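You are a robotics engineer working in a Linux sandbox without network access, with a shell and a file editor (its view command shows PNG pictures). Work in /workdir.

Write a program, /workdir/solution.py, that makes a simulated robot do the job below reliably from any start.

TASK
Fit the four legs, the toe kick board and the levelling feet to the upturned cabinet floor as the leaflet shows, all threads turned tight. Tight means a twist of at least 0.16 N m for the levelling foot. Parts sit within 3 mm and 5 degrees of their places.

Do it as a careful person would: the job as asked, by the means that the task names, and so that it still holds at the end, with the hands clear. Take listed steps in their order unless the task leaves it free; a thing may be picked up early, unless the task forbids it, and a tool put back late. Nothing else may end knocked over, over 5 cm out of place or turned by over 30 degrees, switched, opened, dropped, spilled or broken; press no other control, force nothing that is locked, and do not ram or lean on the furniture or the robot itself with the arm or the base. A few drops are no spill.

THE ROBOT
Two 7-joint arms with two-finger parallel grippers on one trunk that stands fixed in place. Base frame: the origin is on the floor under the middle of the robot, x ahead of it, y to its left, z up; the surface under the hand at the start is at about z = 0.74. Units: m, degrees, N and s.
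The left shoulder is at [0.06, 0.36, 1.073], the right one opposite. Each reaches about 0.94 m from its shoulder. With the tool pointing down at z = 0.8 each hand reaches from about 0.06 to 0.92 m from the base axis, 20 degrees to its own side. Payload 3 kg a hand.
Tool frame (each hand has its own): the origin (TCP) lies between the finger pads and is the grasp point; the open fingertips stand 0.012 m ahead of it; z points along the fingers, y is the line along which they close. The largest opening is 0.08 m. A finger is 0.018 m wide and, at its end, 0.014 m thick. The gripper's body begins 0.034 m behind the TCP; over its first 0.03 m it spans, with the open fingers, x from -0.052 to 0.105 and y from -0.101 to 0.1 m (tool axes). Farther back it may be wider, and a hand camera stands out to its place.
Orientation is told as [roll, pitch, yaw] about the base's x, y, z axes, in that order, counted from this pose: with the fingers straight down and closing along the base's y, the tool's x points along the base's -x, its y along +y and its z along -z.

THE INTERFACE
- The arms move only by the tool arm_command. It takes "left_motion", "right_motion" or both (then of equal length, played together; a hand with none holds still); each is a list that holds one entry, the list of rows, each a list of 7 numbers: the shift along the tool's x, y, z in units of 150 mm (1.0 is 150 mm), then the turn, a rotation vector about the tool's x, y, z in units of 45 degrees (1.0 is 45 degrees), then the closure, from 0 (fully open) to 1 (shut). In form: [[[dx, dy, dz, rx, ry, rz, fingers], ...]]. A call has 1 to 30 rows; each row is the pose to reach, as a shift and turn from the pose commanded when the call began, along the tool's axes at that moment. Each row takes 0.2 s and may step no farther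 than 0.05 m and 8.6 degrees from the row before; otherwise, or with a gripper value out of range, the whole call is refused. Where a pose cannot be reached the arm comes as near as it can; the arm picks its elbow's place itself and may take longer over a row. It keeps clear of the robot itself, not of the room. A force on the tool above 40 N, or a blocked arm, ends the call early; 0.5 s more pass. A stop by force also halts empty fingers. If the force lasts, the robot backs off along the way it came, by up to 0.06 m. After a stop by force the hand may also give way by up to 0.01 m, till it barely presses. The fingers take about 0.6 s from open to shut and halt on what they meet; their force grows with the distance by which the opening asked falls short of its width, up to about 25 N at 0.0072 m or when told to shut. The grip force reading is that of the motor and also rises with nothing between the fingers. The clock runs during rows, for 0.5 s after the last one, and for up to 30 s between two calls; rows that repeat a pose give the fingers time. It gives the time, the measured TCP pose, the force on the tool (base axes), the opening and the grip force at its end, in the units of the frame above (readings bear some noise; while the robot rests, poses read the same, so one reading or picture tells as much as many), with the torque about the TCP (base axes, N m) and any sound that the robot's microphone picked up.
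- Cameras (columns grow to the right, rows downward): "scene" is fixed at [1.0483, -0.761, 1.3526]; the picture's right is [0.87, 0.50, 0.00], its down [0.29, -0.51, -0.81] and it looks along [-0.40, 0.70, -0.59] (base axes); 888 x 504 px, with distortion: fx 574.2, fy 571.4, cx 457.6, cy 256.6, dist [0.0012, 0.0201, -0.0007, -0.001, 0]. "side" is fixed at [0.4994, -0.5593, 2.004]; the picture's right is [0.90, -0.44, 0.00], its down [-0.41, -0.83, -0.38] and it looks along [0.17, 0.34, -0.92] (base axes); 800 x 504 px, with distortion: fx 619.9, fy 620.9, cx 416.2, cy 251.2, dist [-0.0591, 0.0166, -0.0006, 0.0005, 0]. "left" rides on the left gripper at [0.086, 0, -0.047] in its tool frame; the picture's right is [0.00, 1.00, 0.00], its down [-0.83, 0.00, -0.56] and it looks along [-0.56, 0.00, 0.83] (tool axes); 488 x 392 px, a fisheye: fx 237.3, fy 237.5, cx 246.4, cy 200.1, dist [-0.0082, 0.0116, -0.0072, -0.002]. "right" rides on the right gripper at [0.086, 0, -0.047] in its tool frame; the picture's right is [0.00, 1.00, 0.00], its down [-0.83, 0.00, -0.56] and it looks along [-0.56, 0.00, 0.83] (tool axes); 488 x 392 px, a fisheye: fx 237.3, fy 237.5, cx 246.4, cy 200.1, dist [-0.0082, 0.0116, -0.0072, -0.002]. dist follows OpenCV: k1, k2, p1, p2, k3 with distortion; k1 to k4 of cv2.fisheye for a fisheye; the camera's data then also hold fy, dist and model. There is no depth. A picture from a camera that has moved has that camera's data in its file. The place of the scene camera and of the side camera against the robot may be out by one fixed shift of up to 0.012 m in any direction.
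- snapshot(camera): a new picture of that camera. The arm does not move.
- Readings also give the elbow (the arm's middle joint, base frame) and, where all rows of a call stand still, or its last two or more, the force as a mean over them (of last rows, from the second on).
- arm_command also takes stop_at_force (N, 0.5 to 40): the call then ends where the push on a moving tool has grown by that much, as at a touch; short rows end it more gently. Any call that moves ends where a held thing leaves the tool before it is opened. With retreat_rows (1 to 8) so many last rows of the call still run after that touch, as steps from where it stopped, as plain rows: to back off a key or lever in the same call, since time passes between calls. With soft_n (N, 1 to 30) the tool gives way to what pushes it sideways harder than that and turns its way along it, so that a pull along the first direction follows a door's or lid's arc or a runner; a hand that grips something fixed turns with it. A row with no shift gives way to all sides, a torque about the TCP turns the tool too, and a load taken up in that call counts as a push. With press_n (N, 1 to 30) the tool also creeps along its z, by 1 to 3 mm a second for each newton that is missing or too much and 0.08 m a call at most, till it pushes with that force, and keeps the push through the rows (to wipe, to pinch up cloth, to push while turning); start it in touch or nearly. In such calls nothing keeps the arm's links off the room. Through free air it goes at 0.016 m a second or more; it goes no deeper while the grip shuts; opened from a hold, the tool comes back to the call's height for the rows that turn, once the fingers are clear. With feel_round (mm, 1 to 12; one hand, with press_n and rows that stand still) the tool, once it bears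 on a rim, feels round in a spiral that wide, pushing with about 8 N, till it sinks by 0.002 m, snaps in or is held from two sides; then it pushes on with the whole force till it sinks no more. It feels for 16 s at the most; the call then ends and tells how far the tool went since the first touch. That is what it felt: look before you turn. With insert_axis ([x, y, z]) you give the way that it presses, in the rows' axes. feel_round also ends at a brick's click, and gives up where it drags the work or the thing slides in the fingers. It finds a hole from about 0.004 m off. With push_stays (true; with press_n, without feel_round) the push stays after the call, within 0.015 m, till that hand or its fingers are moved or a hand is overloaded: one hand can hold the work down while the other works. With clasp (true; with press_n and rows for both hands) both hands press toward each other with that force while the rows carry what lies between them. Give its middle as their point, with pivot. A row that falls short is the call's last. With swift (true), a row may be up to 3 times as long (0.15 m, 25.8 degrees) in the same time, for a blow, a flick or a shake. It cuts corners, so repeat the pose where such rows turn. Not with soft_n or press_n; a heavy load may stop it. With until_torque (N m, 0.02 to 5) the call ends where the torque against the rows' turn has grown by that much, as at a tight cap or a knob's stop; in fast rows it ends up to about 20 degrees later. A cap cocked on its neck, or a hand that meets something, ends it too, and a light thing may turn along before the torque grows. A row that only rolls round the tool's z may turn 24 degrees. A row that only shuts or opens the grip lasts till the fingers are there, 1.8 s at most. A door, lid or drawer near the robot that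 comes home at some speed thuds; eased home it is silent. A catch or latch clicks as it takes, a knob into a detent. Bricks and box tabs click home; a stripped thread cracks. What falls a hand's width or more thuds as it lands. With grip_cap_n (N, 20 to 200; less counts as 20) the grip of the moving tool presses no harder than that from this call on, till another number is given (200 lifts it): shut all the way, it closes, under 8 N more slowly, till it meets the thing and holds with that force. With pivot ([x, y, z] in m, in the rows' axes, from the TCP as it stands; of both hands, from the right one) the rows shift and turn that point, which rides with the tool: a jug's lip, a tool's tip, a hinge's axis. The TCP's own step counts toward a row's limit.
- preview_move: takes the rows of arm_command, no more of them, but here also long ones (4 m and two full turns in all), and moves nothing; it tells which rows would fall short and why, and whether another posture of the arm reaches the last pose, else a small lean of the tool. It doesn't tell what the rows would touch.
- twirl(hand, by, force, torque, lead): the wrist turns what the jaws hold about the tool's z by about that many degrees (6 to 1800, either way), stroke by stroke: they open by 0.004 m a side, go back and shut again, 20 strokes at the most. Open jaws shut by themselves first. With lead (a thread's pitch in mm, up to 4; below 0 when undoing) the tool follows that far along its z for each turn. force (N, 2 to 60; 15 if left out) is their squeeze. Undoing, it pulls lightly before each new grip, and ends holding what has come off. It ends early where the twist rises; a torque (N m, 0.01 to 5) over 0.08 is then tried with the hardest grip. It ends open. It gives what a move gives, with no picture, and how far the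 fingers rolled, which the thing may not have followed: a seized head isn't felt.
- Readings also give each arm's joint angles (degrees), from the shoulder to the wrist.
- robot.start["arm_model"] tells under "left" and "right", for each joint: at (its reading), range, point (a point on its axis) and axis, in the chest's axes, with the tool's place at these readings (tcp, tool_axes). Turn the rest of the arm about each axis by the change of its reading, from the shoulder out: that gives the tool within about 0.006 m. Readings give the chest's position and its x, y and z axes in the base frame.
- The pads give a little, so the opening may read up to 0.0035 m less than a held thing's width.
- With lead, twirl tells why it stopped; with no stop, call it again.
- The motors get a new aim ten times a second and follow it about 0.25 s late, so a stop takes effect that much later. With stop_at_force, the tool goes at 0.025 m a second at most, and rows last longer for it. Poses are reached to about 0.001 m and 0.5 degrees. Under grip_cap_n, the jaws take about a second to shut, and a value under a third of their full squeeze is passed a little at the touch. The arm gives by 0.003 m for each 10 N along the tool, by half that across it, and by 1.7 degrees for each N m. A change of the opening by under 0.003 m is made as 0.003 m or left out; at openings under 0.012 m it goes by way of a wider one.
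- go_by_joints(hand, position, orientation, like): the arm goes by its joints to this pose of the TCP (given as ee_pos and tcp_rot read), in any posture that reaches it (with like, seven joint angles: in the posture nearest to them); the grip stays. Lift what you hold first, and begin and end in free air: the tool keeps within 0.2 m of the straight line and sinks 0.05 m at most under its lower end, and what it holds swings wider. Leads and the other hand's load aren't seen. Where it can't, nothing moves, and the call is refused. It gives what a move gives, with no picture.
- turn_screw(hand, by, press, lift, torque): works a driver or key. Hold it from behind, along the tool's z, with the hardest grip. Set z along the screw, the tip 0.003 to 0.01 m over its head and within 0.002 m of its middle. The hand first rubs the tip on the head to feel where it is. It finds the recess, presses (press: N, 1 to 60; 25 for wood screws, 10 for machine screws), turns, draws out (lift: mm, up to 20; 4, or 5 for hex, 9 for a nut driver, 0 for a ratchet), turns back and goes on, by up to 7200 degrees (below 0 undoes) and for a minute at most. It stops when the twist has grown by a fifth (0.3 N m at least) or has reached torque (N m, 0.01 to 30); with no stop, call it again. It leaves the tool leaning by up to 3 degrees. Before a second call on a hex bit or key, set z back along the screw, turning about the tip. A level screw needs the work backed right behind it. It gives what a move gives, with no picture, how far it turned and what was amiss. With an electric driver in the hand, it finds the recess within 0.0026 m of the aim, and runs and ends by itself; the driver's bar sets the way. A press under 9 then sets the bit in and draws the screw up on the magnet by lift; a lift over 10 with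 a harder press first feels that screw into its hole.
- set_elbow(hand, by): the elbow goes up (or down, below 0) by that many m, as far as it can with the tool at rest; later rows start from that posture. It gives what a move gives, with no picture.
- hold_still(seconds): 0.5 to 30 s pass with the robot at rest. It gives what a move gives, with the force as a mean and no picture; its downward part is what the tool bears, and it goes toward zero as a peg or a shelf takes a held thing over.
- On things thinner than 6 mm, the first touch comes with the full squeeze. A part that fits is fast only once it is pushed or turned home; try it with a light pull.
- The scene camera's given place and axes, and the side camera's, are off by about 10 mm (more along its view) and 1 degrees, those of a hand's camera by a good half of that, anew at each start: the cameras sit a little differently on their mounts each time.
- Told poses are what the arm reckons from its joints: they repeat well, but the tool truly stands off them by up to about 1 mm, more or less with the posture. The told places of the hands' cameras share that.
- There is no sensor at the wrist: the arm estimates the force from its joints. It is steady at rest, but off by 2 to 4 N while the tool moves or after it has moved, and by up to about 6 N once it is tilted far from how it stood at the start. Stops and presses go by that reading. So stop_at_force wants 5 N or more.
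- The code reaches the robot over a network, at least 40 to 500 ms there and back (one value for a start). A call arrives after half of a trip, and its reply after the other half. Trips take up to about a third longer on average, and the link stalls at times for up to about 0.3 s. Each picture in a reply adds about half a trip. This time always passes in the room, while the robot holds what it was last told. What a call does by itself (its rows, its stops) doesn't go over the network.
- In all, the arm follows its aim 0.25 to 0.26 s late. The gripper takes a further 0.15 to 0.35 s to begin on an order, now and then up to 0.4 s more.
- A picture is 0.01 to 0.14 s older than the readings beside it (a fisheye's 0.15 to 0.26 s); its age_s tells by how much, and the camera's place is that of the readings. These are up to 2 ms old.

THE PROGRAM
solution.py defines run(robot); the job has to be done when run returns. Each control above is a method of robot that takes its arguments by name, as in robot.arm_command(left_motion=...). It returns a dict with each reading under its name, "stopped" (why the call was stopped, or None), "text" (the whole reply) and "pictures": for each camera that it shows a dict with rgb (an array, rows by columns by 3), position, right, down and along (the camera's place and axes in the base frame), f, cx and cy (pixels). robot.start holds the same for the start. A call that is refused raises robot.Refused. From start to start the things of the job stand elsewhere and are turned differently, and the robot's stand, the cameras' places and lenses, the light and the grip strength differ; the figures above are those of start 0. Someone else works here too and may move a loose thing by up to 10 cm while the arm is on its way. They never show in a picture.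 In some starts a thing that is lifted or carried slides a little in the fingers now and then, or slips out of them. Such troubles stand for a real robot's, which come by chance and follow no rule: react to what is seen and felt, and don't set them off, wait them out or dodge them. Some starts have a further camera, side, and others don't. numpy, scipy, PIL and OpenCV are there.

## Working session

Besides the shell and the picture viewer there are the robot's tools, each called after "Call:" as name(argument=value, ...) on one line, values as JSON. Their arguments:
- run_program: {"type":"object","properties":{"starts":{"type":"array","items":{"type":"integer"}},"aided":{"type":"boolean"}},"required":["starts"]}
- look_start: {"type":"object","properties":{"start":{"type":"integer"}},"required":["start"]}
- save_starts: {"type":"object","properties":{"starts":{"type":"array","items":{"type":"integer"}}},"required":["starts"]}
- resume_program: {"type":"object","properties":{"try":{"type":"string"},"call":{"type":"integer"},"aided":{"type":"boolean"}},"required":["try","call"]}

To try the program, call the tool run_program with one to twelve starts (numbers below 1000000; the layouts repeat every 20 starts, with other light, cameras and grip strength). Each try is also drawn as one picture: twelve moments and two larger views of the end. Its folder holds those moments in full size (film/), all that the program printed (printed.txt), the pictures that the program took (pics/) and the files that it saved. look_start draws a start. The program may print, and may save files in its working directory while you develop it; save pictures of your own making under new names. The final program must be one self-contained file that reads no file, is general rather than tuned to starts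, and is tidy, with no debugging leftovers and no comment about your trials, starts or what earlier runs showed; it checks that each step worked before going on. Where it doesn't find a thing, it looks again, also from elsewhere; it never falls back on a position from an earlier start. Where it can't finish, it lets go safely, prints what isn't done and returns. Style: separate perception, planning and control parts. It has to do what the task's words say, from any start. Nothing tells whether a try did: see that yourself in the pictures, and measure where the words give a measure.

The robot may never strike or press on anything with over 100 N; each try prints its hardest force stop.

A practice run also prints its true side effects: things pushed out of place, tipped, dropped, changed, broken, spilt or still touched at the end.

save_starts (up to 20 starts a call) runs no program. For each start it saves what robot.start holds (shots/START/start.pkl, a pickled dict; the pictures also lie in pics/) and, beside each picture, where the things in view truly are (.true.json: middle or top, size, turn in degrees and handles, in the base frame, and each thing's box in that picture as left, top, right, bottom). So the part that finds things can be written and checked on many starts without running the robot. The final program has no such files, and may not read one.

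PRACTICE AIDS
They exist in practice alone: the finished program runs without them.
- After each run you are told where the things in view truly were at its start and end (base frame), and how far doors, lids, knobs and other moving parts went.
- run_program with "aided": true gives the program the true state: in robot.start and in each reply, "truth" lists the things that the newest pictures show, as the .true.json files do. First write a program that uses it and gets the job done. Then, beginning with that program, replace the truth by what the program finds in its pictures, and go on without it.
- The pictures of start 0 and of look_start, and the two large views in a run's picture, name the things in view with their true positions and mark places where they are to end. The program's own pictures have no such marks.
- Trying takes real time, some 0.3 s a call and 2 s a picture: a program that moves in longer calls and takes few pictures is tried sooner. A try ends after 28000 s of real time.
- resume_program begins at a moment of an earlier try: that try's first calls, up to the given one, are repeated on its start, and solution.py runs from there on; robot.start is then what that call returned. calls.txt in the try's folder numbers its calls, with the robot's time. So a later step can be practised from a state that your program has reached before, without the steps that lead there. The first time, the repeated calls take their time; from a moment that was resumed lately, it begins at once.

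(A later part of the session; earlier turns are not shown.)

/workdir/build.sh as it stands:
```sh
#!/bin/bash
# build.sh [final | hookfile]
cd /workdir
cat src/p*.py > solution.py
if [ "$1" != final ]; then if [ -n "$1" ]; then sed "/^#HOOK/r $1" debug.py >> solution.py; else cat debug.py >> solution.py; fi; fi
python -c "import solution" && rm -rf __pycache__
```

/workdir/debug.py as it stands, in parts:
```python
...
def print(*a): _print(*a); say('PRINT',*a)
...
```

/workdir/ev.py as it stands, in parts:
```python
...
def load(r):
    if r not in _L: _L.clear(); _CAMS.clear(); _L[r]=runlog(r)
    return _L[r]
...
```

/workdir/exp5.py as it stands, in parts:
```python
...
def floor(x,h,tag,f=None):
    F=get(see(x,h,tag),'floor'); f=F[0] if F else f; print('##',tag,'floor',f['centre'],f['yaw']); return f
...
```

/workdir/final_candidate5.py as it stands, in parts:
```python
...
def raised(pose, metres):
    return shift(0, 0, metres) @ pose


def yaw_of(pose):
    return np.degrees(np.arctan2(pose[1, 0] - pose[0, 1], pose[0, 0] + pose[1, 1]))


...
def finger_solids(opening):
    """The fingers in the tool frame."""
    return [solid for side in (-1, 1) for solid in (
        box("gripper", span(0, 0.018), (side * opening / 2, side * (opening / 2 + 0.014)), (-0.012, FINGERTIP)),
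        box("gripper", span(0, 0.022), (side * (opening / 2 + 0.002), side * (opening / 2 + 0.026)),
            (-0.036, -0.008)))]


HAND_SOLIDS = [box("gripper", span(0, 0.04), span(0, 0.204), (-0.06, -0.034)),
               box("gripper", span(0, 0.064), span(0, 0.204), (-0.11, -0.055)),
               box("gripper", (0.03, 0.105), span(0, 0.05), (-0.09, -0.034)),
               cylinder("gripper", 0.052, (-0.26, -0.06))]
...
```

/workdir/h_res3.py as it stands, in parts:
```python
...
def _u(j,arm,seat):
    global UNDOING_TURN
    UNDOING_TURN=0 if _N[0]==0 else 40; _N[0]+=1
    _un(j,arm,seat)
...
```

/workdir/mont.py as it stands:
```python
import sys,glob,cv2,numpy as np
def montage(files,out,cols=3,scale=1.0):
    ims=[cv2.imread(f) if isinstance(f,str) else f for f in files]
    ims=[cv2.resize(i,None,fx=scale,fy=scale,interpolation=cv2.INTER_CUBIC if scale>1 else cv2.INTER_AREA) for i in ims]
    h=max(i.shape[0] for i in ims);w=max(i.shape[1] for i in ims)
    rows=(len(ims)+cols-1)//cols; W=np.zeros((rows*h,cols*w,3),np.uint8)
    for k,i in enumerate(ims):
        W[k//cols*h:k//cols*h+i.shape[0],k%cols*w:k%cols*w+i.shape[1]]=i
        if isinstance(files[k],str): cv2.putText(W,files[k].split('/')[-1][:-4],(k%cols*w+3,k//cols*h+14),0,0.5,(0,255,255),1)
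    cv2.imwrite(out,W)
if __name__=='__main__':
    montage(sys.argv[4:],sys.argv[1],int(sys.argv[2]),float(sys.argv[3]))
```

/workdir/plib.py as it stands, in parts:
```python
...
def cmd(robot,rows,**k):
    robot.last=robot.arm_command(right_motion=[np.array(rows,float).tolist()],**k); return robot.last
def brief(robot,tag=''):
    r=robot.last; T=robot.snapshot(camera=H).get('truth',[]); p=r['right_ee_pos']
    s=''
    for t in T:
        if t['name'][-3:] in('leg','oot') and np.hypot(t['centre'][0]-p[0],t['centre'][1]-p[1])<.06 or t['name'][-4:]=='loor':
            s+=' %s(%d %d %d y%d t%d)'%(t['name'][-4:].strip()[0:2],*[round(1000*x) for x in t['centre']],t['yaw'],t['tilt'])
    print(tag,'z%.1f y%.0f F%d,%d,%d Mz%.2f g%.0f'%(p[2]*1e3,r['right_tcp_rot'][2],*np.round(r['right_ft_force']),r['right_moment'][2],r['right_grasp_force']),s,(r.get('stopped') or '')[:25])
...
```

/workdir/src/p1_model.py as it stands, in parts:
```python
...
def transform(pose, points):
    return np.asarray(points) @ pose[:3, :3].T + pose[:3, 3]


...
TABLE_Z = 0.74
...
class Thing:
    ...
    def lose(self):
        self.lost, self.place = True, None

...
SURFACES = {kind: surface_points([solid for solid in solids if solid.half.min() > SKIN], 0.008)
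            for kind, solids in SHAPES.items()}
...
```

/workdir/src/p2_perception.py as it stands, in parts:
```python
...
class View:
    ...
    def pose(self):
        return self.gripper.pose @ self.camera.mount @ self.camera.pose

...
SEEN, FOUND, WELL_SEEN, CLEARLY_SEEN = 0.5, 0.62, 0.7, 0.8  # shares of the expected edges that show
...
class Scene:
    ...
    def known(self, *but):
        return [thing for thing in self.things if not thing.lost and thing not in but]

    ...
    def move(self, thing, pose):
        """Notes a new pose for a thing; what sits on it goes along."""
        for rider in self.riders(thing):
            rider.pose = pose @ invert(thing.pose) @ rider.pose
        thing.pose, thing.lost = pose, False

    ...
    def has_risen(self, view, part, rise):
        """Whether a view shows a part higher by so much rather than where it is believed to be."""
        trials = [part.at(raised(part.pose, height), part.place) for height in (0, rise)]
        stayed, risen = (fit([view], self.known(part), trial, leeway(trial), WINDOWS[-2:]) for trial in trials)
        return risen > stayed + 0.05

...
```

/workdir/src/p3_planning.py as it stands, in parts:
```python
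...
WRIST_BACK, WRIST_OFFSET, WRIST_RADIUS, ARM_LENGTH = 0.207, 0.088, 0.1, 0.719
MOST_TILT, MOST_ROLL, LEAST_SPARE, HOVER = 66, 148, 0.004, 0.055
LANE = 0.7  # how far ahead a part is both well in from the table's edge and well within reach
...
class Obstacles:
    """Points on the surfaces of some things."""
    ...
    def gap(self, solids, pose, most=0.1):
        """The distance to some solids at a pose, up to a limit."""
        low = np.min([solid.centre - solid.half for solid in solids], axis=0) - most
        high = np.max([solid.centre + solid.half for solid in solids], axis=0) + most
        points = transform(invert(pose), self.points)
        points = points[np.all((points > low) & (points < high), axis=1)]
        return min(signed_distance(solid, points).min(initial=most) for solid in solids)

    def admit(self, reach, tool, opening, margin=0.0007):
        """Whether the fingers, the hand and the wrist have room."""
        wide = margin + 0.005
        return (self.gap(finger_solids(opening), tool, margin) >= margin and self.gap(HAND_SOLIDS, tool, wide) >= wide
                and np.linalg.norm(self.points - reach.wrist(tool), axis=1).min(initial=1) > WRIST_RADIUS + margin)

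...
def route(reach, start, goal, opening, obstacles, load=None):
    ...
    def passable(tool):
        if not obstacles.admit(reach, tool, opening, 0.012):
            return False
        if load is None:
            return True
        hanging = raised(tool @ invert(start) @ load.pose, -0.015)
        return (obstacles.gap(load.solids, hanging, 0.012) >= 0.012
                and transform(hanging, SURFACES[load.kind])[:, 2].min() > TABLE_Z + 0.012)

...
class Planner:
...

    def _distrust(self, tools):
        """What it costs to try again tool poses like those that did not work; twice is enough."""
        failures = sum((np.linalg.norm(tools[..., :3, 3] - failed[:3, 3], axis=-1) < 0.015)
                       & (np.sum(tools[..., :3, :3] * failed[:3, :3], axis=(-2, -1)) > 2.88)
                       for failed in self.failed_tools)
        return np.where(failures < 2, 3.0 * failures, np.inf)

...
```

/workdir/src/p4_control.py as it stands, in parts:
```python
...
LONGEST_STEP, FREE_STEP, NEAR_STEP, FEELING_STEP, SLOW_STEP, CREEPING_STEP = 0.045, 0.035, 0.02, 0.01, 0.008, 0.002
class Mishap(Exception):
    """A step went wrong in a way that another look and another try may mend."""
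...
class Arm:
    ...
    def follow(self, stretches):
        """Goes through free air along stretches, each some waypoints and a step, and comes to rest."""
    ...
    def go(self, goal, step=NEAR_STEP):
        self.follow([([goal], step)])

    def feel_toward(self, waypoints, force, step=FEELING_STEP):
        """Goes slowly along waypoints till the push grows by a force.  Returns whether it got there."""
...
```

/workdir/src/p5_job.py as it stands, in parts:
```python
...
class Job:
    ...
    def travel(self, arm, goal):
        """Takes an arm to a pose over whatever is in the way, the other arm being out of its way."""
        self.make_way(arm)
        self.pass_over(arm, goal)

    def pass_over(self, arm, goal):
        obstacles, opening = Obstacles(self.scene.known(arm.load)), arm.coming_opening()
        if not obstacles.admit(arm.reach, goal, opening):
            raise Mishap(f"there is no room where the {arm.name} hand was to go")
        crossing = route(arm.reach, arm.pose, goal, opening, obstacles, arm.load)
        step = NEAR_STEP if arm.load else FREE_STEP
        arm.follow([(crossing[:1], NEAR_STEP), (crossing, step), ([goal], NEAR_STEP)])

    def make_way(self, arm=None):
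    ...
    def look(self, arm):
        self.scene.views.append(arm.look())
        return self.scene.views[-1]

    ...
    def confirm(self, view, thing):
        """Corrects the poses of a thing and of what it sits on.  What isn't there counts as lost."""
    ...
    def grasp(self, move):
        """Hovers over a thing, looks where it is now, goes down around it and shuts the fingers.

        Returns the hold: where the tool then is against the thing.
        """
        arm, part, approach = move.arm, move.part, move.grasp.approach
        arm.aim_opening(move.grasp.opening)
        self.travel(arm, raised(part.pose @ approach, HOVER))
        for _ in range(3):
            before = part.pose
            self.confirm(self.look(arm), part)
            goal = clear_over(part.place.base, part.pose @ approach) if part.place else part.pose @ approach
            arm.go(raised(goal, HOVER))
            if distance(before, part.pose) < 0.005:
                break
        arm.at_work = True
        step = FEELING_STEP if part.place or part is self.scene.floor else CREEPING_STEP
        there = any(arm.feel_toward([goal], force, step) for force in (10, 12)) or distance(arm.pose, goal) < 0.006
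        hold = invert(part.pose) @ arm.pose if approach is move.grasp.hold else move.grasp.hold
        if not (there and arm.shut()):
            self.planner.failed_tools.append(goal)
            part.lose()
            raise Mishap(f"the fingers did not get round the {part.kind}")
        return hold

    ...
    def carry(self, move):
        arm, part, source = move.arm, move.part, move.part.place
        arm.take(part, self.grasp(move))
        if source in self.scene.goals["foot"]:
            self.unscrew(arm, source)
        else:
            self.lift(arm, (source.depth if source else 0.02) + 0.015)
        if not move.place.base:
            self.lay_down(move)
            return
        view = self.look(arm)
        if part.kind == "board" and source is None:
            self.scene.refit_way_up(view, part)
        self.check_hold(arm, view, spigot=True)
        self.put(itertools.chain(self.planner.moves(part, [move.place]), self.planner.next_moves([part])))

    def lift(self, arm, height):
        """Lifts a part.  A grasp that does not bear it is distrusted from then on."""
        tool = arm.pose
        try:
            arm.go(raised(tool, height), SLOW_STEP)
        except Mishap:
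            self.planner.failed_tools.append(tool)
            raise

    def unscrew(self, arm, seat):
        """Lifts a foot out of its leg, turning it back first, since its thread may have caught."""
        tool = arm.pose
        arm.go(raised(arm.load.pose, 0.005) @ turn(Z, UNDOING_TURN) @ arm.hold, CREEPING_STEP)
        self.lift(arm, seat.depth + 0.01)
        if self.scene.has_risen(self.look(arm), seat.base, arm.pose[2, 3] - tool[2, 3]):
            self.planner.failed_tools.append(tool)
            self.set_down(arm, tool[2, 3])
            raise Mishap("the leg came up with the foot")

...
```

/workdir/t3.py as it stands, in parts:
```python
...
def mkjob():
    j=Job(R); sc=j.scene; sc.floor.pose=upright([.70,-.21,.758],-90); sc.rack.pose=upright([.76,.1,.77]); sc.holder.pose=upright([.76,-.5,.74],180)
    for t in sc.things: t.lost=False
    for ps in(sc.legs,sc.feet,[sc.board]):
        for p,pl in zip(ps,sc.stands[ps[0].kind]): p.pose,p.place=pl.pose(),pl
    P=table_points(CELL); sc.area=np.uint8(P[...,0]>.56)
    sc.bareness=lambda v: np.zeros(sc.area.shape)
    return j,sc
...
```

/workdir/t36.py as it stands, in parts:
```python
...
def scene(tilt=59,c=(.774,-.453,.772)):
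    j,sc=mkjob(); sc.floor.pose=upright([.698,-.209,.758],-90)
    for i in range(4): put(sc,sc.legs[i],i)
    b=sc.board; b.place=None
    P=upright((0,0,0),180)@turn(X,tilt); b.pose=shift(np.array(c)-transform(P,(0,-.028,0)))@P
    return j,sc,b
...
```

```bash
cd /workdir && awk '$1>868 && $1<900' runs/072_start168/out.txt | cut -c1-230; awk '$1>1000 && $1<1056' runs/072_start168/out.txt | cut -c1-200; ls runs/072_start168/film; sed -n '/^41[5-9] /,/^43[0-5] /p' runs/072_start168/calls.txt | head -24 | tr '\n' ';'
```

```text
 871.5 MOVE call 149 foot left cost 7.39 [771.6 -28.1 770.9] tilt 42 roll 128 -> [678.7 279.5 771.9] tilt 42 roll 109 table
 878.3     151 arm_command {} [0.7784, -0.0278, 0.8563] F [-1.8, 2.5, 1.2] w 0.0323 ['stops so far: 1, the hardest at 46 N', 'stopped in row 10 (left hand): the force on the tool passed its limit at 46 N (the readings are from aft
 878.3 PRINT Trying again: the left arm was stopped: stopped in row 10 (left hand): the force on the tool passed its limit at 46 N (the readings are from after the stop); the commanded pose is now the measured one
 879.6     152 arm_command {'grip_cap_n': 200} [0.7778, -0.0276, 0.8555] F [0.8, 2.5, 0.3] w 0.0563 ['stops so far: 1, the hardest at 46 N']
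 881.6     153 arm_command {} [0.7778, -0.0273, 0.911] F [-2.1, 1.2, -1.1] w 0.0563 ['stops so far: 1, the hardest at 46 N']
 881.6 MOVE call 154 foot left cost 7.39 [771.6 -28.1 770.9] tilt 42 roll 128 -> [678.7 279.5 771.9] tilt 42 roll 109 table
 887.7     155 arm_command {} [0.7781, -0.0282, 0.856] F [-1.2, 3.4, 3.3] w 0.0324 ['stops so far: 2, the hardest at 48 N', 'stopped in row 7 (left hand): the force on the tool passed its limit at 48 N (the readings are from after
 887.7 PRINT Trying again: the left arm was stopped: stopped in row 7 (left hand): the force on the tool passed its limit at 48 N (the readings are from after the stop); the commanded pose is now the measured one
 889.3     156 arm_command {'grip_cap_n': 200} [0.7782, -0.0279, 0.856] F [-1.7, 1.9, -0.6] w 0.0564 ['stops so far: 2, the hardest at 48 N']
 891.2     157 arm_command {} [0.7774, -0.0285, 0.9093] F [-0.6, 0.6, -0.3] w 0.0564 ['stops so far: 2, the hardest at 48 N']
 891.2 MOVE call 158 foot left cost 7.39 [771.6 -28.1 770.9] tilt 42 roll 128 -> [678.7 279.5 771.9] tilt 42 roll 109 table
 897.4     159 arm_command {} [0.7781, -0.0275, 0.856] F [-1.2, 3.1, 4.4] w 0.0324 ['stops so far: 3, the hardest at 48 N', 'stopped in row 7 (left hand): the force on the tool passed its limit at 48 N (the readings are from after
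 897.4 PRINT Trying again: the left arm was stopped: stopped in row 7 (left hand): the force on the tool passed its limit at 48 N (the readings are from after the stop); the commanded pose is now the measured one
 899.1     160 arm_command {'grip_cap_n': 200} [0.7782, -0.0273, 0.8557] F [-1.0, 0.4, -1.2] w 0.0565 ['stops so far: 3, the hardest at 48 N']
1001.0     203 arm_command {} [0.7781, -0.0271, 0.854] F [-2.7, 4.3, 4.5] w 0.0321 ['stops so far: 14, the hardest at 48 N', 'stopped in row 7 (left hand): the force on the tool passed its limit at 46
1001.0 PRINT Trying again: the left arm was stopped: stopped in row 7 (left hand): the force on the tool passed its limit at 46 N (the readings are from after the stop); the commanded pose is now the 
1002.7     204 arm_command {'grip_cap_n': 200} [0.7781, -0.0271, 0.8541] F [-1.8, 1.9, -0.8] w 0.0561 ['stops so far: 14, the hardest at 48 N']
1004.6     205 arm_command {} [0.7769, -0.0279, 0.9078] F [-1.5, 0.9, -1.4] w 0.0561 ['stops so far: 14, the hardest at 48 N']
1004.6 MOVE call 206 foot left cost 7.39 [771.6 -28.1 770.9] tilt 42 roll 128 -> [678.7 279.5 771.9] tilt 42 roll 109 table
1010.6     207 arm_command {} [0.7717, -0.028, 0.8257] F [-0.5, 1.9, 0.4] w 0.0319 ['stops so far: 14, the hardest at 48 N']
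1010.6   v50 refit foot False q0.18/2 [772.5 -27.8 759.2] err[-1.5 -7.8  1.2] y-87.8/-51 t175.4/180
1010.6 PRINT Trying again: the foot is not where it was
1010.6 FIND foot
1014.9     209 arm_command {} [0.6257, 0.228, 0.948] F [-1.7, 1.0, -0.1] w 0.0321 ['stops so far: 14, the hardest at 48 N']
1018.1     210 arm_command {} [0.5008, 0.4506, 1.0525] F [0.1, -0.7, 0.2] w 0.0321 ['stops so far: 14, the hardest at 48 N']
1023.2     211 arm_command {} [0.7439, 0.0139, 0.9298] F [0.6, 1.0, -0.2] w 0.08 ['stops so far: 14, the hardest at 48 N']
1027.5     213 arm_command {} [0.7314, -0.049, 0.9905] F [0.9, 2.5, 1.1] w 0.08 ['stops so far: 14, the hardest at 48 N']
1030.4     215 arm_command {} [0.6281, -0.095, 0.9499] F [1.9, 1.1, 0.0] w 0.08 ['stops so far: 14, the hardest at 48 N']
1035.3     217 arm_command {} [0.7904, -0.0735, 0.9309] F [0.6, 1.3, -0.8] w 0.08 ['stops so far: 14, the hardest at 48 N']
1035.3   v54 refit floor True q0.88/1 [ 704.1 -208.3  760. ] err[ 0.1 -1.3 -0. ] y-82.7/-83 t0.1/0
1035.3   v54 refit rack True q0.93/1 [755.9  99.6 769.7] y-179.3 t0.0
1035.3   v54 search foot True q0.89/22 [770.8 -20.1 759.3] err[-3.2 -0.1  1.3] y-151.4/-51 t175.9/180 
1046.4     219 arm_command {} [0.5002, -0.4504, 1.0527] F [0.9, 1.0, 0.6] w 0.08 ['stops so far: 14, the hardest at 48 N']
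1046.4 MOVE call 220 foot left cost 6.15 [769.9 -20.2 770.9] tilt 39 roll 131 -> [678.8 279.8 771.7] tilt 39 roll 111 table
1051.0     221 arm_command {} [0.6719, 0.1498, 0.907] F [-1.4, -0.8, 0.3] w 0.0441 ['stops so far: 14, the hardest at 48 N']
1054.7     222 arm_command {} [0.7714, -0.0199, 0.8265] F [-0.4, 1.3, -0.5] w 0.0441 ['stops so far: 14, the hardest at 48 N']
1054.7   v55 refit foot True q0.51/2 [773.6 -19.  759.3] err[-0.4  1.   1.3] y-150.6/-51 t175.8/180
00_0s.png
01_76s.png
02_129s.png
03_211s.png
04_297s.png
05_461s.png
06_643s.png
07_934s.png
08_1106s.png
09_1365s.png
10_1597s.png
11_1953s.png
415 856.2 s arm_command;416 857.5 s arm_command;417 857.7 s snapshot;418 859.6 s arm_command;419 861.5 s arm_command;420 861.8 s snapshot;421 868.3 s arm_command;422 871.5 s arm_command;423 871.7 s preview_move;424 875.6 s arm_command;425 878.3 s arm_command;426 879.6 s arm_command;427 881.6 s arm_command;428 885.1 s preview_move;429 887.7 s arm_command;430 889.3 s arm_command;
```

```bash
cd /workdir && cat > t41.py <<'E'
from t3 import *
L=pickle.load(open('runs/072_start168/log.pkl','rb'))
e=L[50]; print(np.round(e['p']*1e3),np.round(e['R'],2),e['w'])
cv2.imwrite('o.png',cv2.cvtColor(e['pic']['rgb'],cv2.COLOR_RGB2BGR))
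j,sc=mkjob()
for t,P,l in zip(sc.things,e['poses'],e['lost']): t.pose,t.lost=P,l; print(t.kind,np.round(P[:3,3]*1e3),round(yaw_of(P)),l)
T=np.eye(4); T[:3,:3]=e['R']; T[:3,3]=e['p']
for dz in np.arange(-.055,.09,.01):
    Q=raised(T,dz); out=[]
    for t in sc.known():
        o=Obstacles([t]); g=(o.gap(finger_solids(.032),Q),o.gap(HAND_SOLIDS,Q))
        if min(g)<.02: out.append((t.kind,np.round(np.array(g)*1e3,1).tolist()))
    print(round(Q[2,3]*1e3),out)
E
python t41.py; python mont.py m.png 2 1.0 o.png runs/072_start168/film/07_934s.png
```

```text
[773. -27. 826.] [[-0.24 -0.96 -0.13]
 [-0.71  0.27 -0.66]
 [ 0.67 -0.06 -0.74]] 0.0319
floor [ 704. -208.  758.] -86 False
rack [758.  99. 770.] -179 False
holder [ 760. -500.  740.] 0 False
board [ 819. -201.  804.] -86 False
leg [ 786. -308.  780.] -86 False
leg [773. -99. 780.] -86 False
leg [ 636. -318.  780.] -86 False
leg [654.  62. 769.] -84 False
foot [721. 133. 769.] -89 False
foot [773. -28. 754.] -88 False
foot [ 636. -318.  865.] -86 False
foot [651. 130. 769.] -89 False
771 [('floor', [9.2, 50.8]), ('rack', [21.4, 6.9]), ('board', [6.0, 14.6]), ('leg', [39.3, 8.8]), ('leg', [80.8, 14.6]), ('foot', [3.3, 24.6])]
781 [('floor', [16.4, 58.2]), ('rack', [28.0, 16.8]), ('board', [5.9, 14.6]), ('leg', [37.7, 16.2]), ('leg', [80.7, 15.2]), ('foot', [4.2, 32.0])]
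791 [('board', [5.7, 14.5]), ('leg', [80.7, 15.8]), ('foot', [3.9, 39.5])]
801 [('board', [5.9, 16.2]), ('leg', [80.6, 16.4]), ('foot', [10.9, 47.0])]
811 [('board', [5.9, 18.1]), ('leg', [80.6, 17.1])]
821 [('board', [5.8, 21.8]), ('leg', [80.6, 17.7])]
831 [('board', [5.9, 28.7]), ('leg', [80.7, 18.5])]
841 [('board', [6.0, 36.1])]
851 [('board', [5.8, 43.5])]
861 [('board', [8.7, 50.9])]
871 [('board', [15.1, 58.4])]
881 []
891 []
901 []
911 []
```

View /workdir/m.png

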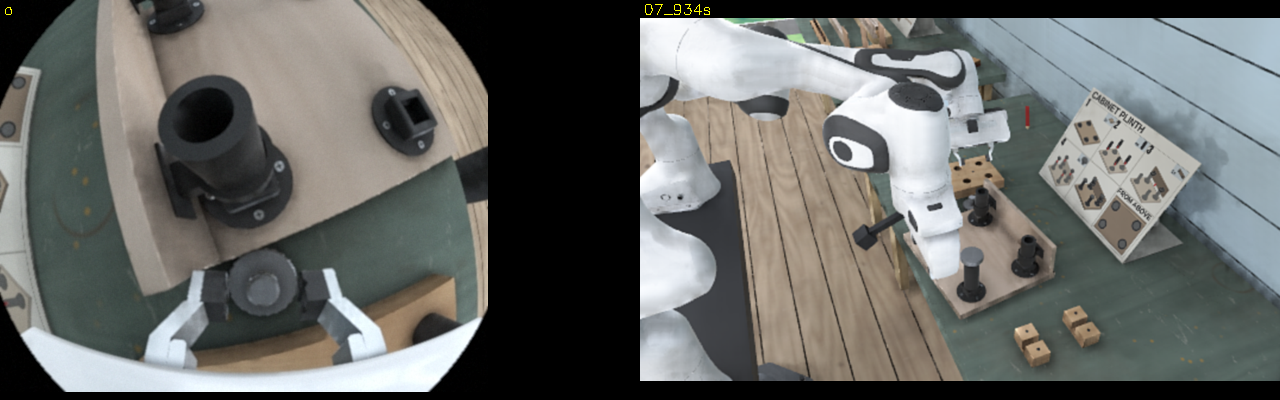

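```bash
cd /workdir && awk '$1>690 && $1<872' runs/072_start168/out.txt | grep -E "floor|MOVE|stop|heard" | cut -c1-170; python - <<'E'
import pickle,numpy as np
L=pickle.load(open('/workdir/runs/072_start168/log.pkl','rb'))
for i in range(23,52):
    e=L[i]; f=[t for t in e['truth'] or [] if 'floor' in t['name']]
    print(i,round(e['t']),[ (np.round(np.array(t['centre'][:2])*1e3).tolist(),t['yaw']) for t in f],end='; ')
E
awk '$1>1540 && $1<1900' runs/072_start168/out.txt | grep -E "TIGHTEN|press_n|TW base|refit" | cut -c1-130 | sed 's/  */ /g' | sed -n 28,75p
```

```text
 691.1   v23 refit floor True q0.85/1 [ 700.5 -210.2  760.2] err[-0.5 -1.2  0.2] y-91.4/-92 t0.0/0
 700.5 MOVE call 57 foot left cost 0.10 [ 628.1 -103.5  878.8] tilt 0 roll 38 -> [790.1 135.  783.3] tilt 0 roll 48 rack
 706.3   v24 refit floor True q0.97/1 [ 700.  -208.6  760.6] err[-1.   0.4  0.6] y-91.8/-92 t0.0/0
 711.4     61 arm_command {'stop_at_force': 10} [0.629, -0.1019, 0.878] F [0.9, -0.3, 1.6] w 0.074 []
 717.4   MOVE risen? True [0.52, 0.93] 0.02746838313369515
 721.5     66 arm_command {'stop_at_force': 8} [0.6294, -0.102, 0.8779] F [1.2, -1.0, 0.3] w 0.0481 []
 746.6   v29 refit floor True q0.93/3 [ 700.2 -208.6  759.8] err[-0.8  0.4 -0.2] y-91.5/-92 t0.1/0
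 746.6 MOVE call 78 foot right cost 0.10 [ 627.8 -101.6  876.8] tilt 0 roll -41 -> [650.1 136.4 781.9] tilt 0 roll -54 rack
 756.5   v30 refit floor True q0.97/1 [ 700.3 -209.5  759.4] err[-0.7 -0.5 -0.6] y-91.5/-92 t0.0/0
 761.5     82 arm_command {'stop_at_force': 10} [0.6281, -0.1031, 0.8776] F [-0.3, 0.7, -0.1] w 0.074 []
 767.9   MOVE risen? False [0.94, 0.58] 0.0265366866002128
 780.9     94 arm_command {'stop_at_force': 10} [0.6527, 0.1328, 0.7906] F [1.1, 0.1, 0.5] w 0.0481 []
 782.0     95 arm_command {'stop_at_force': 10} [0.6521, 0.1321, 0.7906] F [1.7, 2.5, 0.9] w 0.0481 []
 783.3     96 arm_command {'stop_at_force': 10} [0.6523, 0.1323, 0.7832] F [0.0, 2.2, 3.7] w 0.0481 []
 787.0 MOVE call 101 leg right cost 0.00 [ 628.1 -102.6  827.5] tilt 0 roll -41 -> [654.2  63.5 817.7] tilt 0 roll -50 rack
 791.6   v37 refit floor True q0.84/1 [ 706.8 -204.8  759.7] err[-0.2  0.2 -0.3] y-86.6/-87 t0.0/0
 796.7     105 arm_command {'stop_at_force': 10} [0.6268, -0.1043, 0.8277] F [0.3, 2.0, 0.8] w 0.0582 []
 812.3     114 arm_command {'stop_at_force': 10} [0.6529, 0.0638, 0.8312] F [-0.1, 1.2, 0.3] w 0.034 ['stopped in row 3 (right hand): FORCE; ']
 813.5     115 arm_command {'stop_at_force': 14} [0.653, 0.0637, 0.8312] F [2.0, 2.4, 9.3] w 0.034 []
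 816.2     117 arm_command {'stop_at_force': 10} [0.651, 0.0623, 0.8249] F [1.6, 2.9, 2.6] w 0.034 []
 817.3     118 arm_command {'stop_at_force': 10} [0.6512, 0.0619, 0.8233] F [-0.2, 2.9, 0.8] w 0.034 []
 818.5     119 arm_command {'stop_at_force': 10} [0.652, 0.0627, 0.8183] F [-1.4, 1.0, 4.7] w 0.034 []
 822.5 MOVE call 124 foot right cost 1.04 [ 785.7 -306.   880.2] tilt 15 roll -29 -> [719.8 133.6 785.6] tilt 15 roll -69 rack
 828.1   v43 refit floor True q0.94/1 [ 704.4 -208.1  760.2] err[-2.6 -3.1  0.2] y-86.5/-87 t0.0/0
 833.2     128 arm_command {'stop_at_force': 10} [0.783, -0.3086, 0.8797] F [1.0, 0.2, 1.0] w 0.074 []
 839.7   MOVE risen? False [0.14, 0.16] 0.02652497665365483
 855.1     140 arm_command {'stop_at_force': 10} [0.7146, 0.1315, 0.7936] F [-0.1, 0.0, -0.4] w 0.0473 []
 856.2     141 arm_command {'stop_at_force': 10} [0.7147, 0.1313, 0.7923] F [-0.1, -0.2, -0.6] w 0.0473 []
 857.5     142 arm_command {'stop_at_force': 10} [0.714, 0.1317, 0.7866] F [-1.9, -0.3, 4.8] w 0.0473 []
 871.5 MOVE call 149 foot left cost 7.39 [771.6 -28.1 770.9] tilt 42 roll 128 -> [678.7 279.5 771.9] tilt 42 roll 109 table
23 691 [([701.0, -209.0], -92.0)]; 24 706 [([701.0, -209.0], -92.0)]; 25 717 [([701.0, -209.0], -92.0)]; 26 734 [([701.0, -209.0], -92.0)]; 27 739 [([701.0, -209.0], -92.0)]; 28 742 [([701.0, -209.0], -92.0)]; 29 747 [([701.0, -209.0], -92.0)]; 30 756 [([701.0, -209.0], -92.0)]; 31 768 [([707.0, -205.0], -87.0)]; 32 768 [([707.0, -205.0], -87.0)]; 33 775 [([707.0, -205.0], -87.0)]; 34 777 [([707.0, -205.0], -87.0)]; 35 783 [([707.0, -205.0], -87.0)]; 36 787 [([707.0, -205.0], -87.0)]; 37 792 [([707.0, -205.0], -87.0)]; 38 801 [([707.0, -205.0], -87.0)]; 39 806 [([707.0, -205.0], -87.0)]; 40 808 [([707.0, -205.0], -87.0)]; 41 818 [([707.0, -205.0], -87.0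)]; 42 822 [([707.0, -205.0], -87.0)]; 43 828 [([707.0, -205.0], -87.0)]; 44 840 [([704.0, -207.0], -83.0)]; 45 840 [([704.0, -207.0], -83.0)]; 46 849 [([704.0, -207.0], -83.0)]; 47 851 [([704.0, -207.0], -83.0)]; 48 858 [([704.0, -207.0], -83.0)]; 49 862 [([704.0, -207.0], -83.0)]; 50 1011 [([704.0, -207.0], -83.0)]; 51 1023 [([704.0, -207.0], -83.0)]; 1693.5 TIGHTEN
1696.9 v122 refit floor True q0.89/1 [ 699.5 -207.8 760.8] err[-4.5 -0.8 0.8] y-82.5/-83 t0.1/0
1696.9 v122 refit foot True q0.84/1 [ 638. -322. 859.5] err[-3. -2. -0.5] y-82.5/-112 t1.2/0
1707.5 539 arm_command {'press_n': 12} [0.6393, -0.3223, 0.89] F [-1.9, 1.8, 14.4] w 0.0355 ['stops so far: 14, the hardest at
1711.1 540 arm_command {'press_n': 12} [0.64, -0.3213, 0.8885] F [2.8, 2.6, 11.4] w 0.036 ['stops so far: 14, the hardest at 4
1721.3 TW base 0.00
1737.7 559 arm_command {'press_n': 12} [0.6392, -0.3211, 0.8872] F [-0.2, 2.6, 11.1] w 0.0364 ['stops so far: 14, the hardest 
1741.3 560 arm_command {'press_n': 12} [0.64, -0.3211, 0.8848] F [1.7, 2.2, 10.5] w 0.037 ['stops so far: 14, the hardest at 4
1749.1 564 arm_command {'press_n': 12} [0.6393, -0.3216, 0.8846] F [-1.1, 0.6, 10.7] w 0.0364 ['stops so far: 14, the hardest 
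1752.7 565 arm_command {'press_n': 12} [0.6403, -0.3211, 0.8824] F [3.5, 3.9, 11.8] w 0.037 ['stops so far: 14, the hardest at
1760.6 569 arm_command {'press_n': 12} [0.6398, -0.3222, 0.882] F [-0.9, 2.6, 12.1] w 0.0364 ['stops so far: 14, the hardest a
1764.2 570 arm_command {'press_n': 12} [0.6403, -0.3213, 0.8803] F [2.3, 2.5, 10.8] w 0.037 ['stops so far: 14, the hardest at
1774.0 TW base 0.10
1790.5 589 arm_command {'press_n': 12} [0.6393, -0.3212, 0.8792] F [-0.1, 2.1, 5.8] w 0.0355 ['stops so far: 14, the hardest a
1794.2 590 arm_command {'press_n': 12} [0.6393, -0.323, 0.8782] F [-0.6, -2.3, 9.5] w 0.0357 ['stops so far: 14, the hardest a
1804.3 TW base -0.08
1814.1 602 arm_command {'press_n': 12} [0.6396, -0.3216, 0.878] F [-1.8, 0.2, 14.0] w 0.0355 ['stops so far: 14, the hardest a
1817.8 603 arm_command {'press_n': 12} [0.6399, -0.3226, 0.8781] F [2.2, -1.0, 10.4] w 0.0358 ['stops so far: 14, the hardest 
1827.7 TW base -0.00
1842.6 v123 refit floor True q0.96/1 [ 699.3 -207.7 760.7] err[-4.7 0.3 0.7] y-82.6/-83 t0.1/0
1842.6 v123 refit foot True q0.84/1 [ 638.3 -321.8 847.3] err[-2.7 -1.8 -0.7] y-82.6/-113 t1.1/0
1842.6 TIGHTEN
1845.8 v124 refit floor True q0.98/1 [ 700.1 -210. 760.7] err[-3.9 -2. 0.7] y-82.6/-83 t0.0/0
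1845.8 v124 refit foot True q0.95/1 [ 787. -305.1 859.3] err[-3. -1.1 -0.7] y-112.4/-158 t1.2/0
1856.2 623 arm_command {'press_n': 12} [0.7894, -0.305, 0.89] F [-0.5, 0.7, 12.0] w 0.0364 ['stops so far: 14, the hardest at 
1860.0 624 arm_command {'press_n': 12} [0.7898, -0.3033, 0.8878] F [1.1, 2.0, 12.0] w 0.0369 ['stops so far: 14, the hardest a
1867.9 628 arm_command {'press_n': 12} [0.7887, -0.3045, 0.8873] F [-0.8, 1.8, 12.5] w 0.0364 ['stops so far: 14, the hardest 
1871.5 629 arm_command {'press_n': 12} [0.79, -0.3034, 0.8852] F [2.2, 2.8, 11.3] w 0.037 ['stops so far: 14, the hardest at 4
1879.5 633 arm_command {'press_n': 12} [0.7883, -0.3046, 0.8848] F [-1.7, 1.5, 12.9] w 0.0364 ['stops so far: 14, the hardest 
1883.2 634 arm_command {'press_n': 12} [0.7891, -0.3039, 0.8826] F [2.7, 3.6, 10.2] w 0.037 ['stops so far: 14, the hardest at
1890.9 638 arm_command {'press_n': 12} [0.7885, -0.3043, 0.8824] F [0.3, 1.4, 9.6] w 0.0364 ['stops so far: 14, the hardest at
1894.5 639 arm_command {'press_n': 12} [0.7893, -0.3038, 0.8799] F [2.5, 2.4, 10.4] w 0.037 ['stops so far: 14, the hardest at
```

```bash
cd /workdir && python - <<'E'
def sub(f,a,b):
    s=open(f).read(); assert s.count(a)==1,(f,a,s.count(a)); open(f,'w').write(s.replace(a,b))
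J='src/p5_job.py'; P='src/p3_planning.py'
sub('src/p2_perception.py','return risen > stayed + 0.05','return risen > max(stayed, SEEN)')
sub(J,'''        step = NEAR_STEP if arm.load else FREE_STEP
        arm.follow([(crossing[:1], NEAR_STEP), (crossing, step), ([goal], NEAR_STEP)])
''','''        stretches = [(crossing[:1], NEAR_STEP), (crossing, NEAR_STEP if arm.load else FREE_STEP)]
        if obstacles.admit(arm.reach, goal, opening, WIDE_BERTH):
            arm.follow(stretches + [([goal], NEAR_STEP)])
            return
        arm.follow(stretches)
        if not any(arm.feel_toward([goal], force) for force in (10, 12)):
            arm.at_work = True
            self.scene.floor.lose()
            raise Mishap(f"the {arm.name} hand met something on its way down")
''')
sub(J,'''    def pass_over(self, arm, goal):
''','''    def pass_over(self, arm, goal):
        """Takes an arm over everything to a pose.  Where there is little room, it feels its way down."""
''')
sub(J,'''        self.travel(arm, raised(part.pose @ approach, HOVER))
        for _ in range(3):
''','''        with self.planner.trying(move.start):
            self.travel(arm, raised(move.start, HOVER))
        for _ in range(3):
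''')
sub(J,'''        """Lifts a part.  A grasp that does not bear it is distrusted from then on."""
        tool = arm.pose
        try:
            arm.go(raised(tool, height), SLOW_STEP)
        except Mishap:
            self.planner.failed_tools.append(tool)
            raise
''','''        with self.planner.trying(arm.pose):
            arm.go(raised(arm.pose, height), SLOW_STEP)
''')
sub(J,'''        if self.scene.has_risen(self.look(arm), seat.base, arm.pose[2, 3] - tool[2, 3]):
''','''        view = self.look(arm)
        self.confirm(view, self.scene.floor)  # it turns along a little till the thread lets go
        if self.scene.has_risen(view, seat.base, arm.pose[2, 3] - tool[2, 3]):
''')
sub(P,'''    def _distrust(self, tools):
''','''    @contextmanager
    def trying(self, tool):
        """Notes a tool pose as failed if what is done for it ends in a mishap."""
        try:
            yield
        except Mishap:
            self.failed_tools.append(tool)
            raise

    def _distrust(self, tools):
''')
sub(P,'''        if not obstacles.admit(reach, tool, opening, 0.012):''','''        if not obstacles.admit(reach, tool, opening, WIDE_BERTH):''')
sub(P,'''        return (obstacles.gap(load.solids, hanging, 0.012) >= 0.012
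                and transform(hanging, SURFACES[load.kind])[:, 2].min() > TABLE_Z + 0.012)''','''        return (obstacles.gap(load.solids, hanging, WIDE_BERTH) >= WIDE_BERTH
                and transform(hanging, SURFACES[load.kind])[:, 2].min() > TABLE_Z + WIDE_BERTH)''')
sub(P,'MOST_TILT, MOST_ROLL, LEAST_SPARE, HOVER = 66, 148, 0.004, 0.055','MOST_TILT, MOST_ROLL, LEAST_SPARE, HOVER, WIDE_BERTH = 66, 148, 0.004, 0.055, 0.012')
E
head -16 src/p1_model.py; cat runs/069_start169/printed.txt; python - <<'E'
calls=[l.split() for l in open('/workdir/runs/069_start169/calls.txt') if l[0].isdigit()]
print(''.join({'snapshot':'S','arm_command':'a','preview_move':'\n%s P'%c[0],'hold_still':'H'}[c[-1]] for c in calls))
E
```

```text
"""Fits four legs, the toe kick board and four levelling feet to an upturned cabinet floor.

The file has five parts: the shapes of the things, perception (hand cameras), planning (grasps
and paths), control (the arms) and the job itself.  Units are metres, degrees and newtons; a
pose is a 4 x 4 matrix in the base frame.
"""
import itertools
from collections import Counter, deque, namedtuple

import cv2
import numpy as np
from scipy.ndimage import maximum_filter1d
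from scipy.optimize import linear_sum_assignment
from scipy.spatial.transform import Rotation

# =============================================================================================
Trying again: the right arm was stopped: stopped in row 3 (right hand): the force on the tool passed its limit at 40 N (the readings are from after the stop); the commanded pose is now the measured one
aaSaSaSaSaaaSaSaSaSaaSaSaSaSaaSaSaSaS
38 PaSaaaaaaS
48 PaSaaaaSaaSaSaaaaSaaS
69 PaSaaaaSaaSaSaaaaSaaSa
91 PaSaaaaSaaSaSaaaaSaaS
112 PaSaaaaSaaSaSaaaaSaaSaaaSaSaSaS
143 PaSaaaaSaaSaSaaaaaSaSaaaaSaaaSaaSaSaSaS
182 PaSaaaaSaaSaSaaaaSaaS
203 PaSaaaaSaaSaSaaaaSaaSa
225 PaSaaaaSaaSaSaaaaSaaS
246 PaSaaaaSaaSaSaaaaSaaSaaaSaaaaaaaaaaaaaaaaaaaaaaaaaaaaaaaaaaaaSaSaaaaaaaaaaaaaaaaaaaaaaaaaaaaaaaaaaaaaSaSaaaaaaaaaaaaaaaaaaaaaaaaaaaaaSaaaaaaaaaaaaaaaaaSaSaaaaaaaaaaaaaaaaaaaaaaaaaaaaaaaaaaaaaSaSaSaSaSa
```

```bash
cd /workdir && sed -i 's/^from collections import Counter, deque, namedtuple$/&\nfrom contextlib import contextmanager/' src/p1_model.py && python - <<'E'
calls=[l.split() for l in open('/workdir/runs/069_start169/calls.txt') if l[0].isdigit()]
t=[float(c[1]) for c in calls]; out=''
for i,c in enumerate(calls):
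    if int(c[0])>=266: out+=('\nS%s '%c[0] if c[-1]=='snapshot' else '%.1f '%(t[i]-t[i-1]))
print(out)
E
```

```text
S266 3.2 3.4 3.1 
S270 3.6 3.5 1.4 1.5 3.7 1.4 3.1 1.4 1.6 3.5 1.5 3.1 1.4 1.5 3.5 1.4 3.1 1.5 1.4 3.5 1.5 3.0 1.5 1.4 3.7 1.5 3.1 1.4 1.7 2.4 0.8 1.3 1.4 1.7 3.5 3.2 
S307 2.8 
S309 3.6 3.3 1.4 1.5 3.5 1.5 3.0 1.5 1.5 3.6 1.5 3.0 1.5 1.4 3.6 1.4 3.2 1.4 1.6 3.5 1.4 3.1 1.5 1.4 3.5 1.5 3.2 1.4 1.7 2.7 0.8 0.9 1.2 1.7 1.6 3.7 3.2 
S347 3.4 
S349 3.6 3.4 1.5 1.5 3.5 1.5 3.0 1.5 1.4 3.7 1.5 3.0 1.5 1.6 3.6 1.6 3.1 1.4 1.4 3.7 1.4 3.1 1.4 1.5 3.5 1.1 1.2 1.9 4.3 
S379 3.6 3.5 1.4 1.5 3.6 1.5 3.1 1.5 1.6 2.5 0.8 1.0 1.0 1.6 1.7 3.6 3.5 
S397 2.8 
S399 3.7 3.4 1.5 1.4 3.5 1.5 3.2 1.5 1.4 3.7 1.4 3.2 1.4 1.5 3.5 1.5 3.0 1.5 1.4 3.6 1.4 3.0 1.5 1.4 3.8 1.5 3.1 1.4 1.6 2.5 0.8 0.9 1.2 1.6 1.7 3.4 3.5 
S437 4.6 
S439 4.0 
S441 2.6 
S443 4.5 
S445 5.1 
```

```bash
cd /workdir && cp plib.py solution.py && cat >> solution.py <<'E'
def run(robot):
    r=robot.start; robot.last=r
    print({k:r[k] for k in r if k.startswith(('right_','left_ee')) and 'elbow' not in k})
    robot.last=robot.hold_still(seconds=.5); brief(robot,'start')
    for k in range(7):
        cmd(robot,[[0,0,-.002/.15,0,0,0,.55]]); brief(robot,'up 2')
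E
```

```text
(no output)
```

Call:
resume_program(try="069_start169", call=374, aided=true)

```text
start 169: the program ran to its end; ended at 745 s after 16 calls; force stops 0; side effects: none; picture: runs/073_start169/film.png
truly, at the start (base frame, m): cabinet floor middle [0.751, -0.239, 0.76], turned -76.0 degrees; cabinet leg middle [0.655, 0.135, 0.798], turned -90.0 degrees; cabinet leg middle [0.725, 0.135, 0.798], turned -90.0 degrees; cabinet leg middle [0.795, 0.135, 0.798], turned -90.0 degrees; cabinet leg middle [0.865, 0.135, 0.798], turned -90.0 degrees; toe kick board middle [0.76, -0.473, 0.794], turned 180.0 degrees; levelling foot middle [0.655, 0.065, 0.765], turned -90.0 degrees; levelling foot middle [0.725, 0.065, 0.765], turned -90.0 degrees; levelling foot middle [0.795, 0.065, 0.765], turned -90.0 degrees; levelling foot middle [0.865, 0.065, 0.765], turned -90.0 degrees
truly, at the end (base frame, m): cabinet floor middle [0.7, -0.216, 0.76], turned -90.0 degrees; cabinet leg middle [0.775, -0.32, 0.808], turned -92.0 degrees; cabinet leg middle [0.625, -0.321, 0.808], turned -92.0 degrees; cabinet leg middle [0.625, -0.111, 0.808], turned -90.0 degrees; cabinet leg middle [0.775, -0.111, 0.808], turned -90.0 degrees; toe kick board middle [0.788, -0.215, 0.804], turned -90.0 degrees; levelling foot middle [0.625, -0.321, 0.848], turned -93.0 degrees; levelling foot middle [0.775, -0.32, 0.848], turned -91.0 degrees; levelling foot middle [0.625, -0.111, 0.848], turned -119.0 degrees; levelling foot middle [0.775, -0.111, 0.86], turned -90.0 degrees
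{'left_ee_pos': [0.4995, 0.4494, 1.0545], 'right_ee_pos': [0.6266, -0.1111, 0.8785], 'right_tcp_rot': [0.5, -0.2, -51.4], 'right_ft_force': [1.8, -1.7, 13.1], 'right_moment': [-0.17, -0.14, 0.22], 'right_gripper_width': 0.0353, 'right_grasp_force': 0.0, 'right_joint angles': [33.3, 26.7, -9.9, 112.4, 6.7, 40.8, 70.7]}
start z878.5 y-51 F1,-2,13 Mz0.18 g0  lo(700 -216 760 y-90 t0) le(624 -111 808 y-91 t1) fo(624 -110 848 y-121 t1) 
up 2 z878.5 y-51 F2,0,12 Mz0.18 g0  lo(700 -216 760 y-90 t0) le(624 -111 808 y-91 t1) fo(624 -111 848 y-121 t1) 
up 2 z878.6 y-51 F2,0,8 Mz0.18 g0  lo(700 -216 760 y-90 t0) le(624 -111 808 y-91 t1) fo(623 -111 848 y-121 t1) 
up 2 z878.7 y-51 F2,-1,3 Mz0.00 g0  lo(700 -216 760 y-90 t0) le(624 -110 808 y-91 t1) fo(623 -110 848 y-120 t1) 
up 2 z879.2 y-51 F1,1,0 Mz0.06 g0  lo(700 -216 760 y-90 t0) le(624 -110 809 y-91 t2) fo(622 -110 848 y-120 t2) 
up 2 z881.3 y-51 F1,1,-2 Mz0.08 g0  lo(700 -216 760 y-90 t0) le(625 -111 808 y-90 t0) fo(625 -111 848 y-119 t0) 
up 2 z883.3 y-51 F2,0,-1 Mz-0.12 g0  lo(700 -216 760 y-90 t0) le(625 -111 808 y-90 t0) fo(625 -111 848 y-119 t0) 
up 2 z885.3 y-51 F1,2,-2 Mz0.12 g0  lo(700 -216 760 y-90 t0) le(625 -111 808 y-90 t0) fo(625 -111 848 y-119 t0)
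```

```bash
cd /workdir && cp plib.py solution.py && cat >> solution.py <<'E'
def run(robot):
    r=robot.start; robot.last=r
    cmd(robot,[[0,0,-.014/.15,0,0,0,.55]]*4); print(robot.last.get('stopped'),robot.last.get('heard')); brief(robot,'up 14')
    for k in range(12):
        cmd(robot,[[0,0,0,0,0,-20*(i+1)/45,.55] for i in range(6)])
        cmd(robot,[[0,0,.004/.15,0,0,0,.55]]*3)
        cmd(robot,[[0,0,0,0,0,0,.55]]*4,press_n=12)
        cmd(robot,[[0,0,0,0,0,20*(i+1)/45,.55] for i in range(6)],press_n=12); brief(robot,'rolled')
        cmd(robot,[[0,0,-.014/.15,0,0,0,.55]]*4)
        if robot.last.get('stopped'): brief(robot,'STOP')
E
```

```text
(no output)
```

Call:
resume_program(try="069_start169", call=374, aided=true)

```text
start 169: the program ran to its end; ended at 838 s after 74 calls; force stops 1, the hardest at 40 N; side effects: none; picture: runs/074_start169/film.png
truly, at the start (base frame, m): cabinet floor middle [0.751, -0.239, 0.76], turned -76.0 degrees; cabinet leg middle [0.655, 0.135, 0.798], turned -90.0 degrees; cabinet leg middle [0.725, 0.135, 0.798], turned -90.0 degrees; cabinet leg middle [0.795, 0.135, 0.798], turned -90.0 degrees; cabinet leg middle [0.865, 0.135, 0.798], turned -90.0 degrees; toe kick board middle [0.76, -0.473, 0.794], turned 180.0 degrees; levelling foot middle [0.655, 0.065, 0.765], turned -90.0 degrees; levelling foot middle [0.725, 0.065, 0.765], turned -90.0 degrees; levelling foot middle [0.795, 0.065, 0.765], turned -90.0 degrees; levelling foot middle [0.865, 0.065, 0.765], turned -90.0 degrees
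truly, at the end (base frame, m): cabinet floor middle [0.7, -0.216, 0.76], turned -90.0 degrees; cabinet leg middle [0.775, -0.32, 0.808], turned -91.0 degrees; cabinet leg middle [0.625, -0.32, 0.808], turned -90.0 degrees; cabinet leg middle [0.625, -0.111, 0.808], turned -90.0 degrees; cabinet leg middle [0.774, -0.11, 0.808], turned -89.0 degrees; toe kick board middle [0.787, -0.215, 0.804], turned -90.0 degrees; levelling foot middle [0.625, -0.32, 0.848], turned -91.0 degrees; levelling foot middle [0.775, -0.32, 0.848], turned -90.0 degrees; levelling foot middle [0.625, -0.111, 0.848], turned -119.0 degrees; levelling foot middle [0.774, -0.11, 0.86], turned -90.0 degrees
stopped in row 3 (right hand): the force on the tool passed its limit at 40 N (the readings are from after the stop); the commanded pose is now the measured one None
up 14 z882.3 y-51 F0,0,0 Mz0.06 g0  lo(700 -216 760 y-90 t0) le(624 -111 808 y-90 t0) fo(624 -111 848 y-119 t0) stopped in row 3 (right h
rolled z878.5 y-51 F1,0,11 Mz0.06 g0  lo(700 -216 760 y-90 t0) le(624 -111 808 y-92 t1) fo(623 -111 848 y-121 t1) 
rolled z878.5 y-51 F3,-3,14 Mz0.10 g0  lo(700 -216 760 y-90 t0) le(623 -111 808 y-91 t2) fo(622 -111 848 y-121 t2) 
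rolled z878.4 y-51 F1,-1,12 Mz0.08 g0  lo(700 -216 760 y-90 t0) le(624 -111 808 y-92 t1) fo(623 -111 848 y-121 t1) 
rolled z878.4 y-51 F2,-1,14 Mz0.16 g0  lo(700 -216 760 y-90 t0) le(623 -111 808 y-91 t2) fo(622 -112 848 y-121 t2) 
rolled z878.5 y-52 F2,0,13 Mz0.11 g0  lo(700 -216 760 y-90 t0) le(623 -111 808 y-91 t2) fo(621 -111 848 y-121 t2) 
rolled z878.4 y-51 F2,-1,10 Mz0.06 g0  lo(700 -216 760 y-90 t0) le(624 -111 808 y-92 t1) fo(623 -111 848 y-121 t1) 
rolled z878.6 y-51 F3,0,14 Mz0.20 g0  lo(700 -216 760 y-90 t0) le(623 -111 808 y-92 t2) fo(622 -111 848 y-121 t2) 
rolled z878.3 y-51 F1,-1,13 Mz0.22 g0  lo(700 -216 760 y-90 t0) le(624 -111 808 y-92 t1) fo(623 -111 848 y-121 t1) 
rolled z878.4 y-51 F1,-1,13 Mz0.11 g0  lo(700 -216 760 y-90 t0) le(624 -111 808 y-92 t1) fo(623 -111 848 y-121 t1) 
rolled z878.4 y-51 F2,-1,12 Mz0.21 g0  lo(700 -216 760 y-90 t0) le(624 -111 808 y-92 t1) fo(623 -111 848 y-121 t1) 
rolled z878.4 y-52 F4,-1,10 Mz0.25 g0  lo(700 -216 760 y-90 t0) le(623 -111 808 y-91 t2) fo(622 -111 848 y-121 t2) 
rolled z878.6 y-51 F1,-2,12 Mz0.19 g0  lo(700 -216 760 y-90 t0) le(623 -111 808 y-92 t2) fo(622 -111 848 y-121 t2)
```

```bash
cd /workdir; sed -i 's/UNDOING_TURN=0 if _N\[0\]==0 else 40; _N\[0\]+=1/UNDOING_TURN=0 if _N[0]==1 else 40; _N[0]+=1/' h_res3.py && ./build.sh h_res3.py
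```

```text
(no output)
```

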